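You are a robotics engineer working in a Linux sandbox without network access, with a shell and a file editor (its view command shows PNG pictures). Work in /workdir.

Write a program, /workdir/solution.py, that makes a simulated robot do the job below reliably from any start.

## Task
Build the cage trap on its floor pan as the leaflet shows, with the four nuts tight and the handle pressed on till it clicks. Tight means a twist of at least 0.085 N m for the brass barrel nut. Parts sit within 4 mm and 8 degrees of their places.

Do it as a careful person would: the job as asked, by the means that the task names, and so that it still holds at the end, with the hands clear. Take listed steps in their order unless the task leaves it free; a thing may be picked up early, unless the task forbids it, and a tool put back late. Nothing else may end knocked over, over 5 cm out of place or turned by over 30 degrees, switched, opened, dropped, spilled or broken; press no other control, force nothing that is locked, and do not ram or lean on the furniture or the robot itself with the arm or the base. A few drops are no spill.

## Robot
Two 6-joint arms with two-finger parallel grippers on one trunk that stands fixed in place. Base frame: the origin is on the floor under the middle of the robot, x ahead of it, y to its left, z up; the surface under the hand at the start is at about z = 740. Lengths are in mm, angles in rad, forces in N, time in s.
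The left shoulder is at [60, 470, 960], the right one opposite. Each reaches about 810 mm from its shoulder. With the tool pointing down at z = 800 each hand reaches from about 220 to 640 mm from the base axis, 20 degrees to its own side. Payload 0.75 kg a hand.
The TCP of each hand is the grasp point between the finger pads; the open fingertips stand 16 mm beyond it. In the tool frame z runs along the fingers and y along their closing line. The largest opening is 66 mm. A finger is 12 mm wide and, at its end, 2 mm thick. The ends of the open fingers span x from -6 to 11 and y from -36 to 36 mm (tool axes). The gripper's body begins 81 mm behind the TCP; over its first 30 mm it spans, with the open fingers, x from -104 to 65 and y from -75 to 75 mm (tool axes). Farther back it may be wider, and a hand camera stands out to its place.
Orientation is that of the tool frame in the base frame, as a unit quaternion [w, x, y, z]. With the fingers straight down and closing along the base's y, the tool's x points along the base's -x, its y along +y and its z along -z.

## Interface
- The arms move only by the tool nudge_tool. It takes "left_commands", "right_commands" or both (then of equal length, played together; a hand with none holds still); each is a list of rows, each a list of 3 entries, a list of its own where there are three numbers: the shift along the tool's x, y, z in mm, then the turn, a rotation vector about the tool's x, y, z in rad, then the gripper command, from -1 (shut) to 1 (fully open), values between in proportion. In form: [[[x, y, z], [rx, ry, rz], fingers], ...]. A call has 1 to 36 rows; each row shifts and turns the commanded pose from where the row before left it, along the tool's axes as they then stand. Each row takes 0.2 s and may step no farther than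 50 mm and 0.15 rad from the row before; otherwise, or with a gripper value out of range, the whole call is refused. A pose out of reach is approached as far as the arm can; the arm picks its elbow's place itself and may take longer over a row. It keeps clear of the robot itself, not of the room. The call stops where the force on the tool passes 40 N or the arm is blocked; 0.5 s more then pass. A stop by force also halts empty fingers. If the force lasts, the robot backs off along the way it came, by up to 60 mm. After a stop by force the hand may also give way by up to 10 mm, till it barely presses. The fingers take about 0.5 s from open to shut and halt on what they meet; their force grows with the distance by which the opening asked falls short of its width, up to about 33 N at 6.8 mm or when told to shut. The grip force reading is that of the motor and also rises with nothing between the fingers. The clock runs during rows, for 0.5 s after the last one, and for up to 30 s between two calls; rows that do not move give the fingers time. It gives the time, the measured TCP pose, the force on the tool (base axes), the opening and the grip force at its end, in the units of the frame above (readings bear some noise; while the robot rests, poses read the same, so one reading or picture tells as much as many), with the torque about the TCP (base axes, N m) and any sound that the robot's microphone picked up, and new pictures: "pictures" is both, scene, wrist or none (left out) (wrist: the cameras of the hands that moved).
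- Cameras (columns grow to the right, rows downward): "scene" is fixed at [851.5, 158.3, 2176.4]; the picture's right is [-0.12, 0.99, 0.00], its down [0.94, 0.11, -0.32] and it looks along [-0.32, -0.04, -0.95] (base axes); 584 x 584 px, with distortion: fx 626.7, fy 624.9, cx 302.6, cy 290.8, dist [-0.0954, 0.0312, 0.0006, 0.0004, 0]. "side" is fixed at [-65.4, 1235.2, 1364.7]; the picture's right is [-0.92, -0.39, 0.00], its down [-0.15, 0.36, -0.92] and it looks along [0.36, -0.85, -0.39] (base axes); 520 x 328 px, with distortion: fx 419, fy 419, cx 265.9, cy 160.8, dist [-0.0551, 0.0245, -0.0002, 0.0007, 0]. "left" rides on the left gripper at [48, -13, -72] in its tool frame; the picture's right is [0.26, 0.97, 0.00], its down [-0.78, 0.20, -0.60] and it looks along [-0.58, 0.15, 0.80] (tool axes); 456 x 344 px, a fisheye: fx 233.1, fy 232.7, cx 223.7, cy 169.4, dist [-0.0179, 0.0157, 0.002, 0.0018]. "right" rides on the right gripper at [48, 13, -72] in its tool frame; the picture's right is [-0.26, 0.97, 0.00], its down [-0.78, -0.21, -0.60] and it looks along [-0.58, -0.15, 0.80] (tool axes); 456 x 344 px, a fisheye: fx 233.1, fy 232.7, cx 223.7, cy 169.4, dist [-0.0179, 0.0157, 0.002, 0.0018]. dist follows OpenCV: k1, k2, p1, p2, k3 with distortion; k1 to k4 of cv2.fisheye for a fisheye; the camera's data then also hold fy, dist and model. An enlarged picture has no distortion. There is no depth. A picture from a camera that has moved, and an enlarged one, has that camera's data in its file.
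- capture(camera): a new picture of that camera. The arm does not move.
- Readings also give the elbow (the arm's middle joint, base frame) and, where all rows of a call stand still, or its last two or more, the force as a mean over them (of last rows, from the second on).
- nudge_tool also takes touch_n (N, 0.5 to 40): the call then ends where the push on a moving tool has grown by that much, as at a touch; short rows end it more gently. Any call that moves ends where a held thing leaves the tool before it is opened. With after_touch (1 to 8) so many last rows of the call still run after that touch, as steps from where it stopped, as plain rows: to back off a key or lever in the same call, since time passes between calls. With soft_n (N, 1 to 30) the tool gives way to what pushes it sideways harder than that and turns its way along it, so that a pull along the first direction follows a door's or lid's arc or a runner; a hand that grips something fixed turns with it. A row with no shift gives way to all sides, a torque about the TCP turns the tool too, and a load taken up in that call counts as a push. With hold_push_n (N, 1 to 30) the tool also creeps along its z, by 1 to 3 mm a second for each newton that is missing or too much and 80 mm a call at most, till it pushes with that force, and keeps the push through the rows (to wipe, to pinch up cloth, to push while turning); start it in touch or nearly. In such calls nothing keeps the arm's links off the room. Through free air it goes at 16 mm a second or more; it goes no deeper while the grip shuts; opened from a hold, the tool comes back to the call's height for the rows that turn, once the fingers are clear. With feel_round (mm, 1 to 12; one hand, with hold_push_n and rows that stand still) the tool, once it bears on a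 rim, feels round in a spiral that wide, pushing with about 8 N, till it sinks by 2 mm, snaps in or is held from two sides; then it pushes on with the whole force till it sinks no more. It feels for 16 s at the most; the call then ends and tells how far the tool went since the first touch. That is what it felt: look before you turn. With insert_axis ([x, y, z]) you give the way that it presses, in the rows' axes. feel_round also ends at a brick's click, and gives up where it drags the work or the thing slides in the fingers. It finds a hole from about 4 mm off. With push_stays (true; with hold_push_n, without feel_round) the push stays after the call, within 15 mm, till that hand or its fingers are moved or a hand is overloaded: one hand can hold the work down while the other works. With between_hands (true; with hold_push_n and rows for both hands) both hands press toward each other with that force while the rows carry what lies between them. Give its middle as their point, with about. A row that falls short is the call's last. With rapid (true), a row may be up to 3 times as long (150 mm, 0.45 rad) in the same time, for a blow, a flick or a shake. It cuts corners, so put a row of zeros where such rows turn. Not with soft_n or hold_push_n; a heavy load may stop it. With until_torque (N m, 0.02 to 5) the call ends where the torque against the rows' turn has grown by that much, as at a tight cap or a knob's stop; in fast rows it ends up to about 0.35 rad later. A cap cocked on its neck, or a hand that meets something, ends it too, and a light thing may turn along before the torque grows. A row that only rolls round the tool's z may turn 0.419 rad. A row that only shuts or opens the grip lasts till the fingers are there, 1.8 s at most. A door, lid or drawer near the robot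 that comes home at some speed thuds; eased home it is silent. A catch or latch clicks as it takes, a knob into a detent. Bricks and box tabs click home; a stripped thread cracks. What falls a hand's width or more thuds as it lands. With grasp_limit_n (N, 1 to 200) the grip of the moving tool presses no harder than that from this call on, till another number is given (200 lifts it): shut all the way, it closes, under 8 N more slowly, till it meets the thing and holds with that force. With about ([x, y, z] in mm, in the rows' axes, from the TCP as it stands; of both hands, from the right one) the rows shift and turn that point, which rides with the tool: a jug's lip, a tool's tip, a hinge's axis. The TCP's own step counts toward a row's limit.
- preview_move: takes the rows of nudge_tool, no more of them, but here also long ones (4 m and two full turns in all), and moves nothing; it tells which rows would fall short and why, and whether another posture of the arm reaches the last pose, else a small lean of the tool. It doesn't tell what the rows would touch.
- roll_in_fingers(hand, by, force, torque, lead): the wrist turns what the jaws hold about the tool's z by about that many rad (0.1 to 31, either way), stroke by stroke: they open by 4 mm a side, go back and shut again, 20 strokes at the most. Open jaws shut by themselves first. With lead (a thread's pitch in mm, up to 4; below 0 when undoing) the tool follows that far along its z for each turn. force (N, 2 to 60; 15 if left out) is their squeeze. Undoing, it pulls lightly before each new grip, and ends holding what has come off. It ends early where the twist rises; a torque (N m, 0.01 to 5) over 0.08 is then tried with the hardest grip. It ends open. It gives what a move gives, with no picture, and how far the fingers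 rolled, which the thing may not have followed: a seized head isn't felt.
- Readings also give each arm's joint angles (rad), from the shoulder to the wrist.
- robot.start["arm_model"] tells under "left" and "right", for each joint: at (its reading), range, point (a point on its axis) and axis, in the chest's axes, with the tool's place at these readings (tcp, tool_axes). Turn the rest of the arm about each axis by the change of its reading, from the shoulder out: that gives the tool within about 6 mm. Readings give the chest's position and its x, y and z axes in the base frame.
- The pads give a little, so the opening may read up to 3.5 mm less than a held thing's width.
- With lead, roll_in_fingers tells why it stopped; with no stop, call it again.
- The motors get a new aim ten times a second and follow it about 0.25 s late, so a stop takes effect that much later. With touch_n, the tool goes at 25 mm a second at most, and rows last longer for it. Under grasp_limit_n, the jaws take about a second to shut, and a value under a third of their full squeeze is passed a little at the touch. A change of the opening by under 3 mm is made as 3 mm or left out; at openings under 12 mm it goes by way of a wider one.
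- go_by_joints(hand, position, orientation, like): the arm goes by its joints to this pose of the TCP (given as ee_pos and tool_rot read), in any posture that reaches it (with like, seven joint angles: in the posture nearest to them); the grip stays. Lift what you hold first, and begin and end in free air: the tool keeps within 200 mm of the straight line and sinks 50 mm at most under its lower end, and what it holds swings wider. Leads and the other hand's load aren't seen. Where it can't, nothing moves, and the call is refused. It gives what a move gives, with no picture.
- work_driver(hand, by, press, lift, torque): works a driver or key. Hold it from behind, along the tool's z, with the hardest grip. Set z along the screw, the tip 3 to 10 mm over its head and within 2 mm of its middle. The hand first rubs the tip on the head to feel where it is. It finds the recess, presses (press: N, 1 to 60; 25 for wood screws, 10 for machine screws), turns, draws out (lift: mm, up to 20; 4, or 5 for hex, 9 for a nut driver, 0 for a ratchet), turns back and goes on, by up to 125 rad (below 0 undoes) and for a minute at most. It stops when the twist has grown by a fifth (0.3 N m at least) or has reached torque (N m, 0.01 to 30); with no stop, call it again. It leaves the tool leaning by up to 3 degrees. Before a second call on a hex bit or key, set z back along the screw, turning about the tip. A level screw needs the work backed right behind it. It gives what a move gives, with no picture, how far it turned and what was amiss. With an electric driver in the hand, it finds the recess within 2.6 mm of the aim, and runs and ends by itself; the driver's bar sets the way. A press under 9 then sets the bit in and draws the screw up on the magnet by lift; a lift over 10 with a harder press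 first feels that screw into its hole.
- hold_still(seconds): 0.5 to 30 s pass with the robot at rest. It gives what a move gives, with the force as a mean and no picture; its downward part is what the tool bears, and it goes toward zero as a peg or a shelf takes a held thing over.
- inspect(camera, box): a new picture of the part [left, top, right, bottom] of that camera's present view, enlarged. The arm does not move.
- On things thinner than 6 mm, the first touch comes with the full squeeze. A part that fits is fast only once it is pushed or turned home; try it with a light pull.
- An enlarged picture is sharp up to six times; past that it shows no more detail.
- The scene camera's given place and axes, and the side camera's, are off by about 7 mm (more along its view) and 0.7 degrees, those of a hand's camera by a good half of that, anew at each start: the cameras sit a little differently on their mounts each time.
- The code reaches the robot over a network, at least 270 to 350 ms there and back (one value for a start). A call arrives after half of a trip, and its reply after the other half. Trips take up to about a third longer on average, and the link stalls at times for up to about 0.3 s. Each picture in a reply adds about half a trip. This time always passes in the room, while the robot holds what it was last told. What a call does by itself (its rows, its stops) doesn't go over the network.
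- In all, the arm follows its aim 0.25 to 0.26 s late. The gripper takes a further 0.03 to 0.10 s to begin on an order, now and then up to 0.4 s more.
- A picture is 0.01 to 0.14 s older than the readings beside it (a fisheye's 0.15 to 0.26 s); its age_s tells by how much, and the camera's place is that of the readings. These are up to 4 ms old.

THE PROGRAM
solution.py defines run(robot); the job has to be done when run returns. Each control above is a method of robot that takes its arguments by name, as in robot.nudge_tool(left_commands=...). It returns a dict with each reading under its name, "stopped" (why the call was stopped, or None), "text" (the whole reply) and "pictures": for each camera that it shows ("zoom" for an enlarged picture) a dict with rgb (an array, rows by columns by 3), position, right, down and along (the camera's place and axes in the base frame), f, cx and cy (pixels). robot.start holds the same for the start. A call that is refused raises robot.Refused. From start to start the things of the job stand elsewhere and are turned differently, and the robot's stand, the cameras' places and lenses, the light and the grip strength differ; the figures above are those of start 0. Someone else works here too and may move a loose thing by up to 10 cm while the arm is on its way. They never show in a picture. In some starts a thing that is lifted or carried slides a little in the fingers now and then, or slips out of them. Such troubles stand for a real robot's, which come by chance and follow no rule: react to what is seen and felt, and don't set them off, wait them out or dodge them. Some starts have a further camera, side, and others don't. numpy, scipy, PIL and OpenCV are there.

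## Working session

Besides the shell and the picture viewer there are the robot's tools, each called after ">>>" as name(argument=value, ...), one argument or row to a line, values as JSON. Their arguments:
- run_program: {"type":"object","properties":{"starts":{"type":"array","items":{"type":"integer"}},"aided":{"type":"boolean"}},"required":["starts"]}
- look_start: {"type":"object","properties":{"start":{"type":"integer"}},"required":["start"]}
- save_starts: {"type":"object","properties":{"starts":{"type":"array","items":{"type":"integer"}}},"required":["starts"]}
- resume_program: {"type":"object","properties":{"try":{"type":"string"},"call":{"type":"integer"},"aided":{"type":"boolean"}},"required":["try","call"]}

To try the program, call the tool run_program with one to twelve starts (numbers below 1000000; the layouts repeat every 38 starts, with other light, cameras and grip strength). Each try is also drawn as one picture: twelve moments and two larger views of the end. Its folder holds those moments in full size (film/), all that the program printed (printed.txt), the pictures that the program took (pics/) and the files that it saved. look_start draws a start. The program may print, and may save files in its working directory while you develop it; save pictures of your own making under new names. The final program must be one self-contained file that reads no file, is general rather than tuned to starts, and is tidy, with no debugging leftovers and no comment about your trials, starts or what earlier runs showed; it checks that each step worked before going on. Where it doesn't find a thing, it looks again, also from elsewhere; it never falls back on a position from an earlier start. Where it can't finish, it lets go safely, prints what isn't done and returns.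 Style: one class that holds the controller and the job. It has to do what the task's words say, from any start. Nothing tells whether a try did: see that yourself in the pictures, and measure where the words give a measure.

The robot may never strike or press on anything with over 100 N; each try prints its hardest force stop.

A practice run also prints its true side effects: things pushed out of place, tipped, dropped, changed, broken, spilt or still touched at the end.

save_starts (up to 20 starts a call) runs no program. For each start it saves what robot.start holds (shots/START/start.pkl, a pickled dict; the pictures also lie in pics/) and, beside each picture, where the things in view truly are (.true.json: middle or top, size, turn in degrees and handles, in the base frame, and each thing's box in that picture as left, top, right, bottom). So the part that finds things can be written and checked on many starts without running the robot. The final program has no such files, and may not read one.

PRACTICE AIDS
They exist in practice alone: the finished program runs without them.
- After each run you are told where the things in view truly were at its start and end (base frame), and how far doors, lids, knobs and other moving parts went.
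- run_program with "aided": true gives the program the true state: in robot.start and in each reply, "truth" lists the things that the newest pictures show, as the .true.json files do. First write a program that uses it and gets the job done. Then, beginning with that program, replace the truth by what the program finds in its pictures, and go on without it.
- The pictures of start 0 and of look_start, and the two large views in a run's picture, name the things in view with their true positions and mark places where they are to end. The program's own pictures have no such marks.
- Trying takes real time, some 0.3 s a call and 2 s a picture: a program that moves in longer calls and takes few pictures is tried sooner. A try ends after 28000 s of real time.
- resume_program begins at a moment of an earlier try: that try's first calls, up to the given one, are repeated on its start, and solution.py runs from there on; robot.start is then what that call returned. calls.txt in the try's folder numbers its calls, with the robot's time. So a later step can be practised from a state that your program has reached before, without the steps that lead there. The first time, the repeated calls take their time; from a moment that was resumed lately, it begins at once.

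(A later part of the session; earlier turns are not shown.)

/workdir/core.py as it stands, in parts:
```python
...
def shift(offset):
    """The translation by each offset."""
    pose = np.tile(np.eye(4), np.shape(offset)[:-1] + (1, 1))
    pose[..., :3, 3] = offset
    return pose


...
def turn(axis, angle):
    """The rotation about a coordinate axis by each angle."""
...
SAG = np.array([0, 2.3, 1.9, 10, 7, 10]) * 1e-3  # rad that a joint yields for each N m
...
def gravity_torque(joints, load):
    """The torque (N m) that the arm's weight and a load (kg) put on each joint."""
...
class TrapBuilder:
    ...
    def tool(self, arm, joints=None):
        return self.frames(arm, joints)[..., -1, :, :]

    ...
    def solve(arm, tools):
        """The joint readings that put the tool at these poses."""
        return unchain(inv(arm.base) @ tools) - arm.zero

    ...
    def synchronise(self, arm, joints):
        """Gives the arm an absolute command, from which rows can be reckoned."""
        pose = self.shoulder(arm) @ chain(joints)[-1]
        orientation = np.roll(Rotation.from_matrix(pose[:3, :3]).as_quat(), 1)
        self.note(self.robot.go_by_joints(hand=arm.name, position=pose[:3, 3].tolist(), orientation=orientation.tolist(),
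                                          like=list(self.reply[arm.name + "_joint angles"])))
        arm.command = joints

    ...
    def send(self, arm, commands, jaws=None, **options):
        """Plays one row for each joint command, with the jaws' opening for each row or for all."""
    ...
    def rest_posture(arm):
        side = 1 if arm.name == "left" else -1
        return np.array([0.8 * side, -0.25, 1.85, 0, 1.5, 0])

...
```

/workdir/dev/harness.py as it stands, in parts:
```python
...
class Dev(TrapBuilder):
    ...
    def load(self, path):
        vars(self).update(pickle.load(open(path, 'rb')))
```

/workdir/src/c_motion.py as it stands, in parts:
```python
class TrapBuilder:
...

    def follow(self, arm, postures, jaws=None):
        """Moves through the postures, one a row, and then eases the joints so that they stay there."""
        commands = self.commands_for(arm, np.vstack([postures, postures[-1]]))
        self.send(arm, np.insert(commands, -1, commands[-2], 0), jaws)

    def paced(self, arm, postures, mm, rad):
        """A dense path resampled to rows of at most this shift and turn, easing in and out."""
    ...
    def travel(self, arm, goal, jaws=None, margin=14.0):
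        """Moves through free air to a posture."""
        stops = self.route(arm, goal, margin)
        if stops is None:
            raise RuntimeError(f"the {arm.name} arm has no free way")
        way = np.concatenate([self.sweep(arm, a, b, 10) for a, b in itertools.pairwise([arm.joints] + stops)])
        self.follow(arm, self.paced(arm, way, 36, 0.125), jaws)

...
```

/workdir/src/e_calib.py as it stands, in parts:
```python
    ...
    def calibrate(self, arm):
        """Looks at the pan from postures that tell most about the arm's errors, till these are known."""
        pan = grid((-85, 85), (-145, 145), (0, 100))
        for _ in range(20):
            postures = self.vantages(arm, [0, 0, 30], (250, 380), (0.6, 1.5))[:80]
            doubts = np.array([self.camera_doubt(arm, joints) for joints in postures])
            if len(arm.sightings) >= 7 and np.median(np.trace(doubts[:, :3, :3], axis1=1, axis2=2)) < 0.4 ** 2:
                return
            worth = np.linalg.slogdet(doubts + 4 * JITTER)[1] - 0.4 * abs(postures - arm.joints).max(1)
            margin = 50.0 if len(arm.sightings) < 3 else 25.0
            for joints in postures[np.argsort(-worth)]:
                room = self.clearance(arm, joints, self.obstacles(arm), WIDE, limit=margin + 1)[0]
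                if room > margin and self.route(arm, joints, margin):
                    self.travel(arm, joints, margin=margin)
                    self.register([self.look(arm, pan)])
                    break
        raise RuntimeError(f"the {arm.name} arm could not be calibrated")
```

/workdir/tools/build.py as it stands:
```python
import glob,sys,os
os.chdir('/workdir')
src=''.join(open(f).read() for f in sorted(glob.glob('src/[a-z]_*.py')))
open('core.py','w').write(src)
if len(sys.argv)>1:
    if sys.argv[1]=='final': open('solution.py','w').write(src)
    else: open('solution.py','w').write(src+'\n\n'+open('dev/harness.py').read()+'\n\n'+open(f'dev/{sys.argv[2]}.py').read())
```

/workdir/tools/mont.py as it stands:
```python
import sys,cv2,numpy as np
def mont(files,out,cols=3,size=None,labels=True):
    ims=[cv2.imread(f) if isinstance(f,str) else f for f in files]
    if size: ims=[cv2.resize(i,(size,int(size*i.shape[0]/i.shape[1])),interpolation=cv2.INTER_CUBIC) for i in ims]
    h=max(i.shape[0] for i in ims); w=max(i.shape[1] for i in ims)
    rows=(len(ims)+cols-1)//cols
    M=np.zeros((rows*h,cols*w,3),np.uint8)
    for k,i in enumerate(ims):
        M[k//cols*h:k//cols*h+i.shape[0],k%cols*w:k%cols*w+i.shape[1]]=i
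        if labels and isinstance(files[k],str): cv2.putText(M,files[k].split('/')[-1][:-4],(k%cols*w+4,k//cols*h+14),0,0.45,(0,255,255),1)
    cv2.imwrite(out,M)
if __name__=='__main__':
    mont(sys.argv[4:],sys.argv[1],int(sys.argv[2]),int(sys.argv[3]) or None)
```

```bash
cd /workdir; cut -c1-170 runs/009_start38/log.txt | head -24; sed -n 6,9p runs/009_start38/replies.txt | cut -c1-400; python3 tools/mont.py v/a.png 4 400 $(ls runs/009_start38/dbg/*.jpg | sed -n 2,9p)
```

```text
[3 t6 w12] jig 0.74 [-401.48  406.66  198.35]
[6 t6 w20] register scene True match 0.78 2833 step [-0.53 -3.6   0.73  2.56  4.61 -0.5 ] moved [ 0.65  3.46 -0.71 -2.45 -4.5   0.5 ]
[8 t15 w29] register left True match 0.75 955 step [ 14.97  -6.57 -11.09 -49.17  20.98  31.36] moved [-14.91   6.54  11.05  48.98 -20.73 -31.4 ]
[10 t22 w41] register left True match 0.71 832 step [  3.39   5.53   1.51   5.09 -12.39  24.12] moved [ -3.48  -5.46  -1.28  -5.12  12.78 -24.  ]
[13 t37 w60] register left True match 0.72 950 step [-6.07 -9.78  4.11  3.86  8.22 -7.99] moved [ 5.92  9.66 -3.94 -3.34 -8.61  7.81]
[15 t40 w66] register left True match 0.75 935 step [-1.65  0.15 -0.48 -0.15 -0.07  0.59] moved [ 1.64 -0.14  0.42  0.06  0.33 -0.47]
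[18 t50 w80] register left True match 0.75 1073 step [ 0.25  0.55  0.19 -0.43  0.55 -1.3 ] moved [-0.16 -0.38 -0.11  0.34 -0.34  0.88]
[20 t57 w89] register left True match 0.75 1085 step [-0.07  0.07 -0.03 -0.39 -0.77  0.22] moved [ 0.05  0.01  0.04  0.25  0.57 -0.23]
[22 t65 w101] register left True match 0.77 964 step [ 0.01  0.34 -0.05 -0.01 -0.97 -0.18] moved [-0.   -0.22  0.05  0.13  0.47  0.12]
[24 t72 w110] register left True match 0.76 804 step [ 0.29 -0.17  0.29  0.3   1.7   0.41] moved [-0.19  0.14 -0.14 -0.23 -0.97 -0.31]
[26 t75 w116] register left True match 0.75 960 step [-0.01  0.01 -0.04 -0.11  0.4   0.29] moved [-0.01  0.01  0.02  0.02 -0.18 -0.17]
[28 t82 w125] register left True match 0.76 1002 step [-0.04 -0.03 -0.05 -0.4  -0.05 -0.11] moved [0.02 0.01 0.03 0.14 0.03 0.02]
[30 t84 w130] register left True match 0.78 1025 step [ 0.02 -0.13  0.02 -0.03 -0.57 -0.51] moved [-0.01  0.07 -0.03 -0.14  0.2   0.21]
[32 t91 w138] register left True match 0.74 1154 step [ 0.13 -0.06  0.13 -1.05  0.42 -0.76] moved [-0.06  0.01 -0.1   0.43 -0.23  0.24]
[34 t94 w143] register left True match 0.74 1092 step [ 0.06  0.1   0.02  0.03 -0.66  0.06] moved [-0.   -0.02  0.02 -0.02  0.2   0.  ]
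[37 t104 w157] register left True match 0.76 1144 step [-0.29  0.13  0.03  0.55 -0.31  0.14] moved [ 0.19 -0.06 -0.02 -0.13  0.32 -0.21]
[39 t108 w163] register left True match 0.77 830 step [-0.02  0.06  0.03 -0.28 -0.13 -0.02] moved [ 0.01 -0.03 -0.01  0.12  0.06  0.01]
[41 t112 w170] register left True match 0.76 875 step [ 0.04 -0.01  0.11 -0.2  -0.78 -0.43] moved [-0.02 -0.01 -0.08  0.15  0.19  0.15]
[43 t116 w176] register left True match 0.73 927 step [-0.1  -0.   -0.07 -0.19  0.16 -0.01] moved [ 0.05 -0.    0.04  0.04  0.06  0.02]
[45 t120 w182] register left True match 0.78 1161 step [ 0.04 -0.04  0.    0.01  0.25 -0.18] moved [-0.02  0.02 -0.01 -0.02 -0.09  0.03]
[47 t123 w187] register left True match 0.77 1083 step [-0.02  0.04 -0.07  0.54  0.38  0.48] moved [-0.    0.01  0.03 -0.15 -0.06 -0.11]
[49 t127 w193] register left True match 0.75 1055 step [ 0.03  0.18 -0.04 -0.03 -0.17  0.32] moved [-0.01 -0.08  0.02  0.12  0.01 -0.11]
[49 t127 w193] Traceback (most recent call last):
  File "solution.py", line 990, in run
6 inspect t=5.9 2.51 times; it has an f, cx and cy of its own
7 nudge_tool t=14.7 left joints allow a turn about the tool's z of: [2.443, -3.491]
8 inspect t=14.7 1.29 times; it has an f, cx and cy of its own
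9 nudge_tool t=22.5 left joints allow a turn about the tool's z of: [0.524, -5.411]
```

View /workdir/v/a.png

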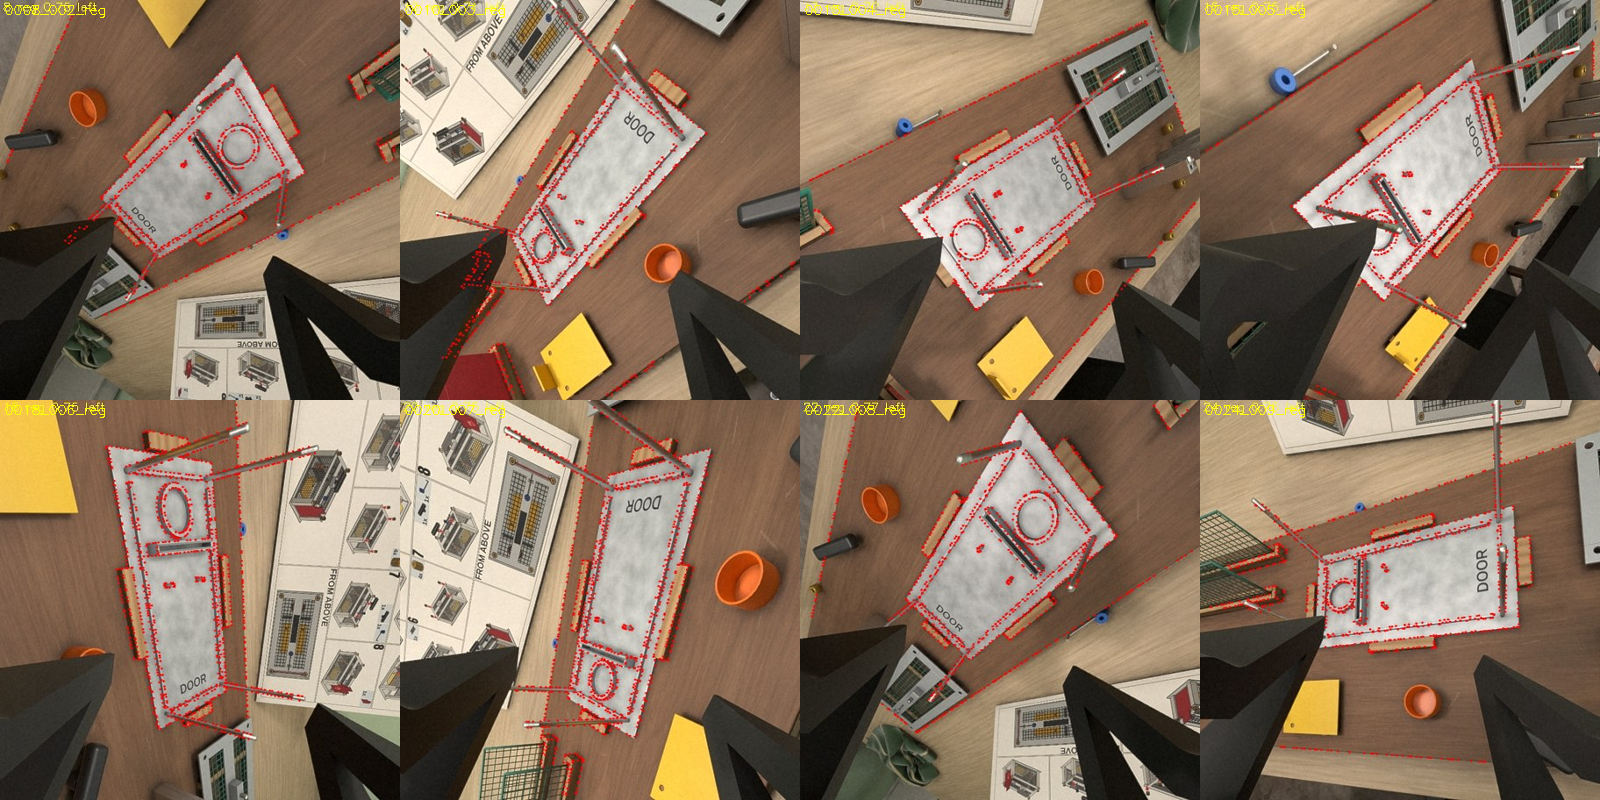

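```bash
cd /workdir && python3 - <<'E'
p='src/e_calib.py'; s=open(p).read()
s=s.replace('''        for _ in range(20):
            postures''','''        for _ in range(20):
            if len(arm.sightings) == 9:
                return
            postures''')
s=s.replace('''            if len(arm.sightings) >= 7 and np.median(np.trace(doubts[:, :3, :3], axis1=1, axis2=2)) < 0.4 ** 2:
                return
''','').replace('- 0.4 * abs(postures','- 0.6 * abs(postures')
open(p,'w').write(s)
p='src/c_motion.py'; s=open(p).read()
s=s.replace('''    def follow(self, arm, postures, jaws=None):''','''    def follow(self, arm, postures, jaws=None, **options):''').replace('commands[-2], 0), jaws)','commands[-2], 0), jaws, **options)')
s=s.replace('''        self.follow(arm, self.paced(arm, way, 36, 0.125), jaws)''','''        mm, rad = (32, 0.16) if arm.held else (45, 0.25)
        self.follow(arm, self.paced(arm, way, mm, rad), jaws, rapid=True)''')
open(p,'w').write(s)
E
python3 tools/build.py dev e1
```

```text
(no output)
```

>>> run_program(
  starts=[0,38,76,114],
)

```text
start 0: the program ran to its end; ended at 534 s after 84 calls; force stops 0; side effects: none; picture: runs/010_start0/film.png
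truly, at the start (base frame, mm): yellow treadle middle [325.0, 182.0, 778.0], turned -90.0 degrees; orange bait cup middle [330.0, 31.0, 771.0], turned 30.0 degrees; grooved corner post middle [388.0, -143.0, 810.0], turned -90.0 degrees; grooved corner post middle [388.0, -205.0, 810.0], turned -90.0 degrees; grooved corner post middle [388.0, -267.0, 810.0], turned -90.0 degrees; grooved corner post middle [388.0, -329.0, 810.0], turned -90.0 degrees; long green side panel middle [555.0, 360.0, 808.0], turned -90.0 degrees; long green side panel middle [490.0, 360.0, 808.0], turned -90.0 degrees; green end panel middle [365.0, 445.0, 808.0], turned 0.0 degrees; low grey bait guard middle [365.0, 375.0, 789.0], turned 0.0 degrees; red drop shutter middle [365.0, 302.0, 825.0], turned 0.0 degrees; trap roof middle [515.0, -240.0, 786.0], turned -90.0 degrees; blue trigger lever middle [599.0, 102.0, 748.0], turned -88.0 degrees; brass barrel nut middle [273.0, -188.0, 766.0], turned 21.0 degrees; brass barrel nut middle [330.0, -280.0, 766.0], turned 32.0 degrees; brass barrel nut middle [424.0, -306.0, 766.0], turned -177.0 degrees
truly, at the end (base frame, mm): yellow treadle middle [325.0, 182.0, 778.0], turned -90.0 degrees; orange bait cup middle [330.0, 31.0, 771.0], turned 30.0 degrees; grooved corner post middle [388.0, -143.0, 810.0], turned -90.0 degrees; grooved corner post middle [388.0, -205.0, 810.0], turned -90.0 degrees; grooved corner post middle [388.0, -267.0, 810.0], turned -90.0 degrees; grooved corner post middle [388.0, -329.0, 810.0], turned -90.0 degrees; long green side panel middle [555.0, 360.0, 808.0], turned -90.0 degrees; long green side panel middle [490.0, 360.0, 808.0], turned -90.0 degrees; green end panel middle [365.0, 445.0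, 808.0], turned 0.0 degrees; low grey bait guard middle [365.0, 375.0, 789.0], turned 0.0 degrees; red drop shutter middle [365.0, 300.0, 825.0], turned 0.0 degrees; trap roof middle [515.0, -240.0, 786.0], turned -90.0 degrees; blue trigger lever middle [599.0, 102.0, 748.0], turned -88.0 degrees; brass barrel nut middle [417.0, -51.0, 877.0], turned 35.0 degrees; brass barrel nut middle [330.0, -280.0, 766.0], turned 32.0 degrees; brass barrel nut middle [424.0, -306.0, 766.0], turned -177.0 degrees

start 38: the program ran to its end; ended at 210 s after 113 calls; force stops 0; side effects: none; picture: runs/010_start38/film.png
truly, at the start (base frame, mm): yellow treadle middle [325.0, 182.0, 778.0], turned -90.0 degrees; orange bait cup middle [330.0, 31.0, 771.0], turned 30.0 degrees; grooved corner post middle [388.0, -143.0, 810.0], turned -90.0 degrees; grooved corner post middle [388.0, -205.0, 810.0], turned -90.0 degrees; grooved corner post middle [388.0, -267.0, 810.0], turned -90.0 degrees; grooved corner post middle [388.0, -329.0, 810.0], turned -90.0 degrees; long green side panel middle [555.0, 360.0, 808.0], turned -90.0 degrees; long green side panel middle [490.0, 360.0, 808.0], turned -90.0 degrees; green end panel middle [365.0, 445.0, 808.0], turned 0.0 degrees; low grey bait guard middle [365.0, 375.0, 789.0], turned 0.0 degrees; red drop shutter middle [365.0, 302.0, 825.0], turned 0.0 degrees; trap roof middle [515.0, -240.0, 786.0], turned -90.0 degrees; blue trigger lever middle [599.0, 102.0, 748.0], turned -88.0 degrees; brass barrel nut middle [273.0, -188.0, 766.0], turned 21.0 degrees; brass barrel nut middle [330.0, -280.0, 766.0], turned 32.0 degrees; brass barrel nut middle [424.0, -306.0, 766.0], turned -177.0 degrees
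truly, at the end (base frame, mm): yellow treadle middle [325.0, 183.0, 778.0], turned -90.0 degrees; orange bait cup middle [330.0, 31.0, 771.0], turned 30.0 degrees; grooved corner post middle [421.0, -47.0, 813.0], turned 0.0 degrees; grooved corner post middle [388.0, -205.0, 810.0], turned -90.0 degrees; grooved corner post middle [388.0, -267.0, 810.0], turned -90.0 degrees; grooved corner post middle [388.0, -329.0, 810.0], turned -90.0 degrees; long green side panel middle [555.0, 360.0, 808.0], turned -90.0 degrees; long green side panel middle [490.0, 360.0, 808.0], turned -90.0 degrees; green end panel middle [365.0, 445.0, 808.0], turned 0.0 degrees; low grey bait guard middle [365.0, 375.0, 789.0], turned 0.0 degrees; red drop shutter middle [365.0, 302.0, 825.0], turned 0.0 degrees; trap roof middle [515.0, -240.0, 786.0], turned -90.0 degrees; blue trigger lever middle [599.0, 102.0, 748.0], turned -88.0 degrees; brass barrel nut middle [273.0, -188.0, 766.0], turned 21.0 degrees; brass barrel nut middle [330.0, -280.0, 766.0], turned 32.0 degrees; brass barrel nut middle [424.0, -306.0, 766.0], turned -177.0 degrees
.glide(arm, part.pose @ G, 15, min(width + 22, 66)); self.st(arm, 'at', part.pose @ G); self.settle(arm, part.pose @ G)
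    ~~~~~~~~~~^^^^^^^^^^^^^^^^^^^^^^^^^^^^^^^^^^^^^^^^^^^^^
  File "solution.py", line 579, in glide
    self.follow(arm, self.paced(arm, self.line(arm, goal), pace, 0.1), jaws)
                                     ~~~~~~~~~^^^^^^^^^^^
  File "solution.py", line 574, in line
    raise RuntimeError(f"the {arm.name} arm does not reach")
RuntimeError: the right arm does not reach

start 76: the program ran to its end; ended at 228 s after 131 calls; force stops 0; side effects: tr side1 is still touched; picture: runs/010_start76/film.png
truly, at the start (base frame, mm): yellow treadle middle [325.0, 182.0, 778.0], turned -90.0 degrees; orange bait cup middle [330.0, 31.0, 771.0], turned 30.0 degrees; grooved corner post middle [388.0, -143.0, 810.0], turned -90.0 degrees; grooved corner post middle [388.0, -205.0, 810.0], turned -90.0 degrees; grooved corner post middle [388.0, -267.0, 810.0], turned -90.0 degrees; grooved corner post middle [388.0, -329.0, 810.0], turned -90.0 degrees; long green side panel middle [555.0, 360.0, 808.0], turned -90.0 degrees; long green side panel middle [490.0, 360.0, 808.0], turned -90.0 degrees; green end panel middle [365.0, 445.0, 808.0], turned 0.0 degrees; low grey bait guard middle [365.0, 375.0, 789.0], turned 0.0 degrees; red drop shutter middle [365.0, 302.0, 825.0], turned 0.0 degrees; trap roof middle [515.0, -240.0, 786.0], turned -90.0 degrees; blue trigger lever middle [599.0, 102.0, 748.0], turned -88.0 degrees; brass barrel nut middle [273.0, -188.0, 766.0], turned 21.0 degrees; brass barrel nut middle [330.0, -280.0, 766.0], turned 32.0 degrees; brass barrel nut middle [424.0, -306.0, 766.0], turned -177.0 degrees
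truly, at the end (base frame, mm): yellow treadle middle [470.0, 52.0, 773.0], turned -90.0 degrees; orange bait cup middle [330.0, 31.0, 771.0], turned 30.0 degrees; grooved corner post middle [388.0, -143.0, 810.0], turned -90.0 degrees; grooved corner post middle [388.0, -205.0, 810.0], turned -90.0 degrees; grooved corner post middle [388.0, -267.0, 810.0], turned -90.0 degrees; grooved corner post middle [388.0, -329.0, 810.0], turned -90.0 degrees; long green side panel middle [555.0, 360.0, 808.0], turned -90.0 degrees; long green side panel middle [418.0, 60.0, 907.0], turned -90.0 degrees; green end panel middle [365.0, 445.0, 808.0], turned 0.0 degrees; low grey bait guard middle [471.0, 112.0, 792.0], turned 0.0 degrees; red drop shutter middle [365.0, 308.0, 825.0], turned 0.0 degrees; trap roof middle [515.0, -240.0, 786.0], turned -90.0 degrees; blue trigger lever middle [599.0, 102.0, 748.0], turned -88.0 degrees; brass barrel nut middle [273.0, -188.0, 766.0], turned 21.0 degrees; brass barrel nut middle [330.0, -280.0, 766.0], turned 32.0 degrees; brass barrel nut middle [424.0, -306.0, 766.0], turned -177.0 degrees

start 114: the program ran to its end; ended at 108 s after 48 calls; force stops 0; side effects: none; picture: runs/010_start114/film.png
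truly, at the start (base frame, mm): yellow treadle middle [325.0, 182.0, 778.0], turned -90.0 degrees; orange bait cup middle [330.0, 31.0, 771.0], turned 30.0 degrees; grooved corner post middle [388.0, -143.0, 810.0], turned -90.0 degrees; grooved corner post middle [388.0, -205.0, 810.0], turned -90.0 degrees; grooved corner post middle [388.0, -267.0, 810.0], turned -90.0 degrees; grooved corner post middle [388.0, -329.0, 810.0], turned -90.0 degrees; long green side panel middle [555.0, 360.0, 808.0], turned -90.0 degrees; long green side panel middle [490.0, 360.0, 808.0], turned -90.0 degrees; green end panel middle [365.0, 445.0, 808.0], turned 0.0 degrees; low grey bait guard middle [365.0, 375.0, 789.0], turned 0.0 degrees; red drop shutter middle [365.0, 302.0, 825.0], turned 0.0 degrees; trap roof middle [515.0, -240.0, 786.0], turned -90.0 degrees; blue trigger lever middle [599.0, 102.0, 748.0], turned -88.0 degrees; brass barrel nut middle [273.0, -188.0, 766.0], turned 21.0 degrees; brass barrel nut middle [330.0, -280.0, 766.0], turned 32.0 degrees; brass barrel nut middle [424.0, -306.0, 766.0], turned -177.0 degrees
truly, at the end (base frame, mm): yellow treadle middle [325.0, 182.0, 778.0], turned -90.0 degrees; orange bait cup middle [330.0, 31.0, 771.0], turned 30.0 degrees; grooved corner post middle [388.0, -143.0, 810.0], turned -90.0 degrees; grooved corner post middle [388.0, -205.0, 810.0], turned -90.0 degrees; grooved corner post middle [388.0, -267.0, 810.0], turned -90.0 degrees; grooved corner post middle [388.0, -329.0, 810.0], turned -90.0 degrees; long green side panel middle [555.0, 360.0, 808.0], turned -90.0 degrees; long green side panel middle [490.0, 360.0, 808.0], turned -90.0 degrees; green end panel middle [365.0, 445.0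, 808.0], turned 0.0 degrees; low grey bait guard middle [365.0, 375.0, 789.0], turned 0.0 degrees; red drop shutter middle [365.0, 302.0, 825.0], turned 0.0 degrees; trap roof middle [515.0, -240.0, 786.0], turned -90.0 degrees; blue trigger lever middle [599.0, 102.0, 748.0], turned -88.0 degrees; brass barrel nut middle [273.0, -188.0, 766.0], turned 21.0 degrees; brass barrel nut middle [330.0, -280.0, 766.0], turned 32.0 degrees; brass barrel nut middle [424.0, -306.0, 766.0], turned -177.0 degrees
.glide(arm, part.pose @ G, 15, min(width + 22, 66)); self.st(arm, 'at', part.pose @ G); self.settle(arm, part.pose @ G)
    ~~~~~~~~~~^^^^^^^^^^^^^^^^^^^^^^^^^^^^^^^^^^^^^^^^^^^^^
  File "solution.py", line 579, in glide
    self.follow(arm, self.paced(arm, self.line(arm, goal), pace, 0.1), jaws)
                                     ~~~~~~~~~^^^^^^^^^^^
  File "solution.py", line 574, in line
    raise RuntimeError(f"the {arm.name} arm does not reach")
RuntimeError: the right arm does not reach
```

```bash
cd /workdir; for s in 0; do sed -n '/saved cal/,$p' runs/010_start$s/log.txt | sed 's/  */ /g;s/\[ /[/g' | cut -c1-200 | head -24; grep roll_in runs/010_start$s/replies.txt | head -3; done
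```

```text
[44 t100 w172] saved cal
[48 t109 w188] measure nut pre 0.63 225 pos [-196.78 -248.35 0.05] rot [-0.27 -0.65 -0.39] step [0.13 -0.31 0.05 -0.27 -0.65 -0.39] sd [0.05 0.03 0.17 0.25 0.24 1.61]
[49 t112 w192] at pinch [-195.64 -248.77 10.14] err [1.22 -0.44 1.1 -3.14 -1.44 -3.65] open 36.0 ff 0.0 F [0.8, 0.1, -0.3] T [0.01, 0.03, 0.02]
[56 t122 w204] shut pinch [-197.22 -248.24 9.35] err [-0.36 0.08 0.3 -1.43 -0.92 -0.6 ] open 12.1 ff 32.7 F [0.4, 0.7, 0.0] T [-0.08, 0.03, 0.01]
[57 t125 w210] lift pinch [-197.22 -248.95 59.47] err [-0.01 -0.68 0.13 -1.9 -0.92 -1.06] open 12.1 ff 33.2 F [0.3, 0.0, -1.3] T [-0.06, 0.07, 0.0]
[60 t128 w220] measure nut held 0.52 136 pos [-50.35 -109.66 147.01] rot [-2.14 -2.46 0.12] step [-0.16 0.12 0.41 -2.75 -1.69 0.13] sd [0.05 0.04 0.08 0.3 0.22 2.05]
[61 t131 w225] hover pinch [-51.98 -109.7 134.77] err [0.18 0.4 1.88 0.52 -0.24 0.78] open 12.1 ff 33.2 F [1.6, 2.3, 0.3] T [-0.08, 0.03, -0.03]
[63 t134 w230] settled 2 pinch [-52.16 -110.13 133.46] err [-0.01 -0.01 0.57 -0.85 -0.25 1.85] open 12.1 ff 33.1 F [0.1, 0.5, -0.8] T [0.07, -0.01, 0.0]
[65 t134 w234] measure nut hover 0.49 130 pos [-51.83 -110.11 124.27] rot [-0.07 -1.3 0.34] step [-0.01 -0.07 -0.3 -0.02 -1.28 0.23] sd [0.06 0.04 0.11 0.28 0.26 1.12]
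[66 t138 w242] entered pinch [-51.7 -110.67 125.4 ] err [0.37 -0.61 4.23 -1.36 -5.22 2.42] open 12.2 ff 33.5 F [-1.0, -0.3, 2.2] T [-0.32, -0.07, 0.01]
[68 t138 w248] measure nut entered 0.54 135 pos [-51.4 -110.91 116.28] rot [-0.3 -1.65 0.09] step [-0.06 -0.22 0.07 -0.22 -1.35 -0.05] sd [0.05 0.03 0.09 0.24 0.19 1.13]
[68 t138 w248] saved nuton
[69 t178 w353] rolled pinch [-52.26 -106.75 124.7 ] err open 21.1 ff 0.1 F [-4.0, -3.1, -1.9] T [0.05, -0.08, -0.03]
[70 t178 w356] measure nut rolled 0.6 83 pos [-51.3 -111.25 114.16] rot [0.94 -0.49 0.07] step [0.26 -0.52 -2.12 1.24 1.16 -0.01] sd [0.07 0.87 0.29 0.51 0.54 1.14]
[71 t238 w495] rolled pinch [-54.43 -107.85 104.98] err open 42.3 ff 0.1 F [2.7, 4.0, 0.1] T [-0.07, 0.04, 0.04]
[72 t238 w498] measure nut rolled 0.6 118 pos [-52.87 -111.78 113.24] rot [1.5 -1.01 0.08] step [-1.64 -0.61 -0.93 0.55 -0.52 0. ] sd [0.06 0.84 0.29 0.54 0.51 1.14]
[73 t314 w662] rolled pinch [-56.73 -111.29 105.24] err open 65.5 ff 0.0 F [-1.1, -0.7, -0.3] T [0.08, -0.08, 0.01]
[74 t314 w664] measure nut rolled 0.0 0 pos [-52.87 -111.78 113.24] rot [1.5 -1.01 0.08] step [0. 0. 0. 0. 0. 0.] sd [1. 1. 3. 1.14 1.14 1.14]
[75 t368 w761] rolled pinch [-59.57 -108.68 98.31] err open 57.1 ff 0.1 F [-2.3, -2.4, -0.4] T [0.02, -0.06, -0.03]
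[76 t368 w764] measure nut rolled 0.0 0 pos [-52.87 -111.78 113.24] rot [1.5 -1.01 0.08] step [0. 0. 0. 0. 0. 0.] sd [1. 1. 3. 1.14 1.14 1.14]
[77 t405 w849] rolled pinch [-56.7 -109.18 97.5 ] err open 36.0 ff 0.1 F [-0.7, -1.2, -0.2] T [-0.12, 0.05, 0.05]
[78 t405 w852] measure nut rolled 0.0 0 pos [-52.87 -111.78 113.24] rot [1.5 -1.01 0.08] step [0. 0. 0. 0. 0. 0.] sd [1. 1. 3. 1.14 1.14 1.14]
[79 t433 w919] rolled pinch [-56.45 -108.82 96.56] err open 15.1 ff 0.1 F [-0.7, -0.2, -0.8] T [-0.04, 0.04, 0.04]
[80 t433 w921] measure nut rolled 0.0 0 pos [-52.87 -111.78 113.24] rot [1.5 -1.01 0.08] step [0. 0. 0. 0. 0. 0.] sd [1. 1. 3. 1.14 1.14 1.14]
69 roll_in_fingers t=177.8 fingers rolled: 6.283 | strokes: 6
71 roll_in_fingers t=238.5 fingers rolled: 5.969 | strokes: 7
73 roll_in_fingers t=314.0 fingers rolled: 4.032 | strokes: 5
```

```bash
cd /workdir && for s in 38 76; do sed -n '/saved cal/,$p' runs/010_start$s/log.txt | grep -v 'depth pinch' | sed 's/  */ /g;s/\[ /[/g;s/ pinch [^e]*err/ err/;s/ sd .*//;s/ T \[.*//;s/\(\.[0-9]\)[0-9]/\1/g;s/ w[0-9]*\]/]/' | grep '^\[' | cut -c1-200 ; done
```

```text
[44 t101] saved cal
[53 t121] settled 6 err [0.0 -0.6 0.5 -2.2 -0.4 -0.7] open 45.0 ff 0.1 F [1.0, 0.0, -0.5]
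[54 t123] depth 0 err open 19.2 ff 32.8 F [1.4, 0.9, 0.6]
[62 t135] settled 6 err [0.1 0.1 -0.0 0.9 0.3 -1.1] open 45.2 ff 0.1 F [-0.4, 0.0, 0.3]
[63 t136] depth 8 err open 19.2 ff 33.2 F [1.2, 1.2, -0.1]
[70 t146] settled 5 err [0.0 -0.0 0.3 -0.1 1.2 -1.8] open 45.2 ff 0.0 F [0.0, 0.4, -0.2]
[71 t147] depth 16 err open 19.2 ff 32.8 F [-0.1, 0.4, 0.1]
[74 t152] settled 1 err [0.1 0.2 0.4 -1.5 -1.9 -3.9 ] open 45.2 ff 0.0 F [1.0, 0.3, -0.2]
[75 t153] depth 30 err open 19.2 ff 32.9 F [0.2, 1.3, 0.4]
[80 t158] measure post0 pre 0.5 387 pos [-84.3 -200.4 0.3] rot [-0.0 -0.0 -0.4] step [0.5 -0.4 0.3 -0.0 -0.0 -0.4]
[81 t162] at err [1.1 -0.2 1.4 -2.1 -1.1 -2.3] open 42.0 ff 0.0 F [-0.6, 0.7, -0.7]
[86 t169] shut err [0.0 -0.0 -0.0 -1.6 1.9 1.8] open 19.2 ff 33.2 F [-0.3, -0.4, 0.0]
[87 t171] lift err [-0.5 -1.1 -0.6 -5.4 3.7 -0.0] open 19.2 ff 32.7 F [-1.5, -1.8, -1.8]
[90 t176] measure post0 held 0.6 904 pos [-53.0 -110.6 129.5] rot [0.0 1.3 90.4] step [0.0 0.2 -1.1 -0.2 0.2 0.6 ]
[91 t179] hover err [0.4 -0.3 -1.5 -5.3 3.5 -1.0] open 19.2 ff 33.1 F [-2.0, -2.6, -2.8]
[97 t187] settled 6 err [0.2 -0.4 1.3 -1.6 -5.3 -3.7] open 19.2 ff 33.1 F [-0.8, -1.1, -1.4]
[99 t187] measure post0 hover 0.6 933 pos [-51.1 -110.8 126.8] rot [-0.1 -0.4 88.9] step [-0.0 -0.4 1.5 0.2 -0.0 -0.7]
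[100 t191] entered err [-0.2 0.1 10.8 16.5 -10.3 1.0] open 19.2 ff 32.5 F [2.3, 2.9, 11.7]
[102 t191] measure post0 entered 0.6 920 pos [-51.0 -108.1 122.6] rot [0.2 -1.1 89.8 ] step [0.1 0.0 -0.0 -0.0 -0.0 -0.2]
[103 t197] down err [-0.6 2.7 1.6 5.8 -1.6 3.1] open 19.3 ff 32.7 F [3.1, 5.1, -0.7]
[105 t197] measure post0 down 0.4 824 pos [-51.7 -110.1 1.9 ] rot [-0.6 -0.2 89.6] step [0.3 -2.9 0.2 -0.5 -0.4 -0.5]
[106 t199] open err open 31.3 ff 0.0 F [2.7, 3.3, 0.1]
[110 t203] measure post0 placed 0.6 855 pos [-52.1 -110.2 2.0] rot [-0.0 -0.0 89.8] step [-0.0 -0.2 0.1 0.2 0.4 0.1]
[113 t209] measure post1 pre 0.6 373 pos [-84.3 -261.8 -0.2] rot [-0.0 -0.1 -0.8 ] step [0.5 0.1 -0.2 -0.0 -0.1 -0.8 ]
[113 t209] Traceback (most recent call last):
[44 t101] saved cal
[48 t110] measure treadle pre 0.7 478 pos [-144.9 122.2 8.2] rot [0.0 -0.0 0.1] step [0.0 -0.3 0.2 0.0 -0.0 0.1]
[49 t113] at err [-0.5 1.2 -1.9 2.0 -0.1 0.3 ] open 24.8 ff 0.0 F [0.9, -0.7, -0.6]
[51 t116] shut err [-0.1 -0.0 -0.8 -2.0 0.9 1.1] open 1.8 ff 32.9 F [1.2, -0.5, 0.4]
[52 t118] lift err [-0.4 0.6 -1.4 1.8 2.3 -5.1] open 1.8 ff 32.8 F [-1.1, 1.0, -0.8]
[55 t122] measure treadle held 0.7 549 pos [0.5 -6.8 30.5] rot [-0.3 0.3 0.4] step [-0.3 -0.0 -0.6 -0.3 0.5 0.3]
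[56 t125] hover err [0.1 1.0 1.1 0.4 -0.4 2.6] open 1.8 ff 33.1 F [1.0, 0.5, -0.5]
[62 t134] settled 6 err [-0.1 0.8 -1.1 0.1 1.4 1.2] open 1.8 ff 32.9 F [3.1, -2.7, -0.4]
[64 t134] measure treadle hover 0.7 543 pos [0.2 -6.5 15.3] rot [0.2 -0.3 -0.0] step [0.2 0.0 0.5 0.1 -0.4 -0.1]
[65 t138] entered err [-0.2 -0.4 0.6 0.1 0.5 0.2] open 1.8 ff 32.9 F [-0.1, -0.3, -0.8]
[67 t138] measure treadle entered 0.7 530 pos [-0.1 -7.9 4.3] rot [-0.1 0.0 -0.0] step [0.0 -0.0 -0.3 -0.1 -0.0 -0.0]
[68 t140] down err [-0.2 -0.2 2.8 -2.9 0.1 -3.3] open 1.8 ff 32.7 F [-2.5, 2.3, -0.1]
[70 t140] measure treadle down 0.7 525 pos [-0.5 -7.7 3.4 ] rot [-0.1 -0.0 -0.2] step [-0.1 0.0 0.4 0.0 -0.0 -0.0]
[71 t143] open err open 13.6 ff 0.1 F [1.4, -1.5, 0.3]
[75 t147] measure treadle placed 0.7 723 pos [-0.2 -7.4 3.3 ] rot [-0.0 0.0 -0.2] step [0.3 0.3 -0.1 0.0 0.0 -0. ]
[78 t151] measure guard pre 0.5 377 pos [-101.8 315.3 1.9] rot [-1.6 -1.3 0.2] step [2.4 1.2 1.9 -1.6 -1.3 0.2]
[79 t155] at err [-0.1 -0.3 0.8 -0.7 -0.9 -4.3] open 24.8 ff 0.1 F [0.5, 0.0, 0.5]
[85 t163] shut err [-0.0 0.0 -0.1 -2.7 0.2 -2.6] open 1.8 ff 32.8 F [-0.9, -0.3, -0.8]
[86 t166] lift err [-0.0 0.1 -0.0 0.2 -1.8 -2.8] open 1.8 ff 32.8 F [0.5, -1.0, 0.1]
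[89 t171] measure guard held 0.6 542 pos [-3.6 48.6 33.8] rot [-0.7 1.1 -0. ] step [-2.7 -0.9 1. -0.7 1.2 0.0]
[90 t174] hover err [0.8 -0.0 0.1 -1.6 -1.7 1.1 ] open 1.8 ff 33.3 F [2.2, -3.0, -0.3]
[91 t175] settled 1 err [-0.4 0.1 0.1 1.6 3.1 0.7] open 1.8 ff 32.6 F [0.9, -1.6, -0.4]
[93 t175] measure guard hover 0.7 488 pos [-0.6 53.3 17.0] rot [0.8 0.2 -0.0] step [0.0 0.7 -2.0 0.7 0.1 -0.1]
[94 t178] entered err [-0.5 0.2 -1.3 -0.0 0.8 -0.6] open 1.8 ff 33.2 F [-0.1, 0.7, -1.3]
[96 t178] measure guard entered 0.7 340 pos [-0.4 52.0 5.5] rot [-0.1 0.0 0. ] step [0.1 -0.0 -0.1 -0.1 -0.0 0.0]
[97 t181] down err [0.6 -1.2 3.9 -3.0 -5.0 -0.2] open 1.8 ff 33.2 F [-1.4, 0.6, 3.1]
[99 t181] measure guard down 0.7 338 pos [0.2 50.9 3.5] rot [0.1 0.2 0.3] step [-0.4 0.2 -0.4 0.3 0.4 0.3]
[100 t184] open err open 13.6 ff 0.1 F [-1.2, -0.3, -0.6]
[104 t187] measure guard placed 0.6 470 pos [0.2 51.1 3.6] rot [-0.1 0.0 0.1] step [-0.0 0.3 0.1 -0.2 -0.1 -0.2]
[107 t191] measure long pre 0.7 597 pos [19.9 299.7 -0.6] rot [-0.1 -0.0 90.1] step [-0.2 -0.1 -0.6 -0.1 -0.1 0.1]
[108 t195] at err [0.3 0.5 1.7 -0.6 -0.0 6.6] open 24.8 ff 0.1 F [-0.4, 0.4, -0.2]
[115 t205] shut err [-1. 0.2 0.1 -0.5 1.0 -1.7] open 1.8 ff 33.1 F [-0.5, -0.7, 0.5]
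[116 t208] lift err [-1.6 -0.4 -0.0 0.3 2. 0. ] open 1.8 ff 33.1 F [0.5, 0.0, -1.2]
[119 t212] measure long held 0.6 377 pos [-53.0 -0.8 125.1 ] rot [0.0 -0.3 89.7] step [-1.3 0.5 1.3 0.0 -0.0 -0.1]
[120 t215] hover err [-0.3 -0.7 -1.5 1.2 1.7 3.7] open 1.8 ff 32.8 F [1.3, -0.9, -0.4]
[126 t223] settled 6 err [-0.7 -0.6 -0.7 -2.2 -0.0 -2.4] open 1.8 ff 33.0 F [1.7, -0.7, 0.1]
[128 t223] measure long hover 0.6 412 pos [-52.7 -0.9 111.1] rot [-0.0 0.1 89.9] step [0.1 -0.0 -0.1 -0.0 0.0 0.0]
[129 t227] entered err [0.0 -0.5 -0.6 1.5 -0.1 -2.4] open 1.8 ff 33.1 F [0.1, -0.7, -1.0]
[131 t227] measure long entered 0.7 381 pos [-52.0 -0.2 99.4 ] rot [0.0 -0.0 89.8] step [-0.0 0.2 0.1 -0.0 -0.0 0.0]
```

```bash
cd /workdir
ls runs/010_start38/dbg | tail -8; python3 tools/mont.py v/a.png 2 912 runs/010_start38/dbg/{0080,0099,0102,0110}*.jpg runs/010_start0/dbg/{0048,0065}*.jpg
```

```text
0043_019_reg.jpg
0080_020_post0.jpg
0090_021_post0.jpg
0099_022_post0.jpg
0102_023_post0.jpg
0105_024_post0.jpg
0110_025_post0.jpg
0113_026_post1.jpg
```

View /workdir/v/a.png

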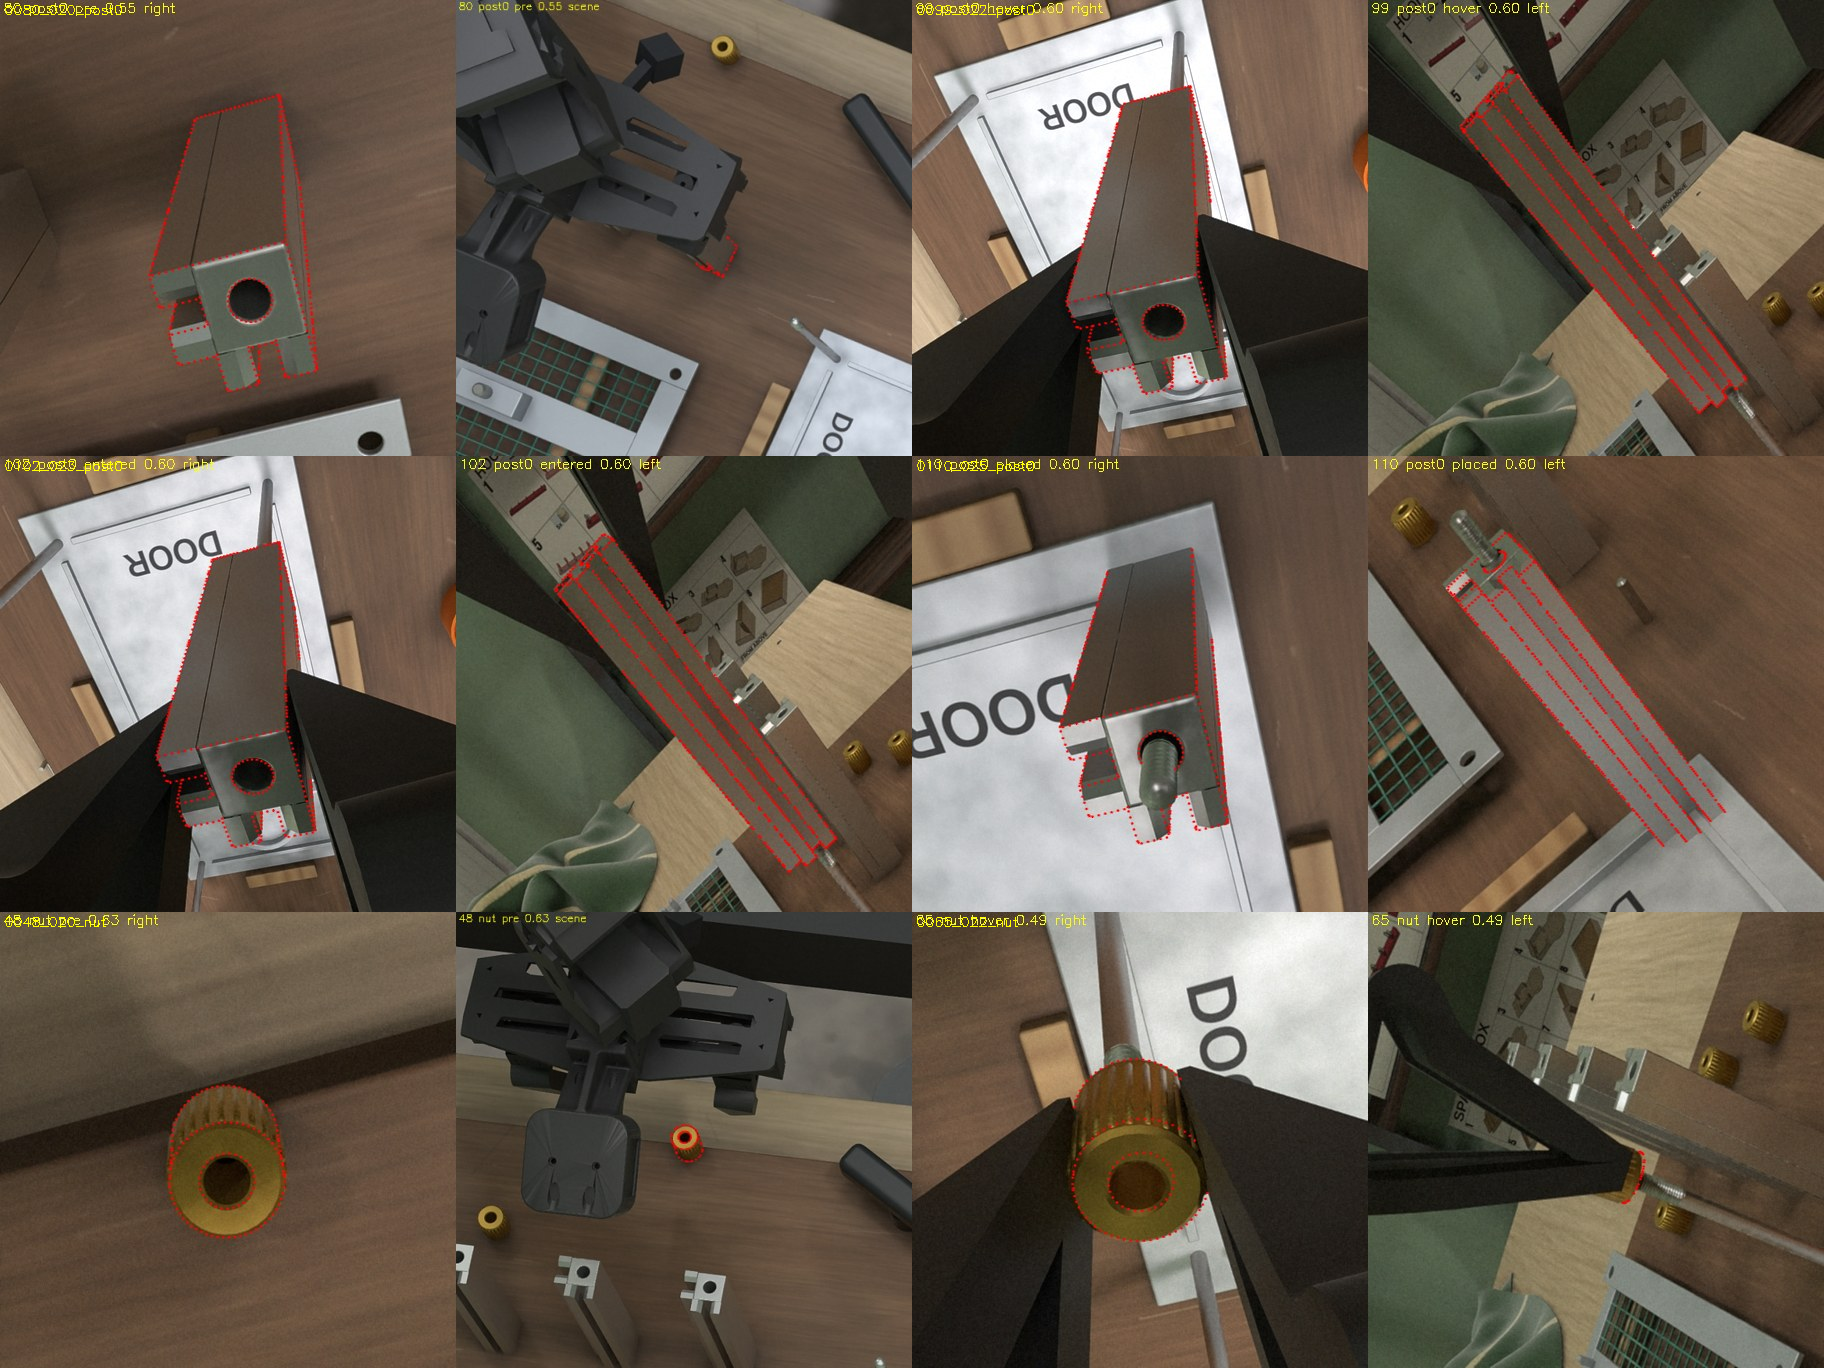

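```bash
cd /workdir && python3 - <<'E'
import pickle,sys; sys.path.insert(0,'tools')
from core import *
import kin
np.set_printoptions(precision=1,suppress=True,linewidth=200,sign=' ',floatmode='fixed')
g=pickle.load(open('runs/007_start0/fr.pkl','rb')); print(type(g),len(g)); e=g[0] if isinstance(g,list) else g; print({k:type(v) for k,v in e.items()} if isinstance(e,dict) else [type(v) for v in e])
E
ls runs/007_start0 runs/010_start0; tail -5 runs/010_start0/calls.txt | cut -c1-300
```

```text
<class 'list'> 120
{'tag': <class 'str'>, 'paths': <class 'dict'>, 'r': <class 'dict'>}
runs/007_start0:
calls.txt
film
film.png
fr.pkl
pics
printed.txt
solution.py

runs/010_start0:
calls.txt
dbg
film
film.png
log.txt
pics
printed.txt
replies.txt
solution.py
state
80 433.4 s inspect
81 472.2 s roll_in_fingers
82 472.5 s inspect
83 533.6 s roll_in_fingers
84 533.9 s inspect
```

```bash
cd /workdir && cat > dev/e2.py <<'E'
def run(robot):
    b = Dev(robot); L, R = b.arms; D = []
    T = shift([420, -60, 1000]) @ turn(Z, .5) @ turn(Y, np.pi)
    b.synchronise(L, b.rest_posture(L)); q0 = b.solve(R, T); b.synchronise(R, q0)
    c0 = q0 - SAG * gravity_torque(q0, 0)
    def rec(tag): D.append((tag, b.reply['t'], R.command.copy(), R.joints.copy(), np.r_[b.reply['right_ft_force'], b.reply['right_wrist_torque']]))
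    def cmd(d): return b.solve(R, shift(d) @ b.tool(R, c0))
    b.send(R, c0[None]); rec('c')
    for k in range(6): b.send(R, c0[None]); rec('still')
    for size in (0.002, 0.03, 0.2, 1.0):
        for k in range(12): b.send(R, cmd([0, 0, size * (1 - k % 2)])[None]); rec(size)
    for k in range(12): b.send(R, cmd([0, 0, -3.0 * k - 3])[None]); rec('down')
    for k in range(4): b.send(R, R.command[None]); rec('still')
    pickle.dump(D, open('w.pkl', 'wb'))
E
python3 tools/build.py dev e2
```

```text
(no output)
```

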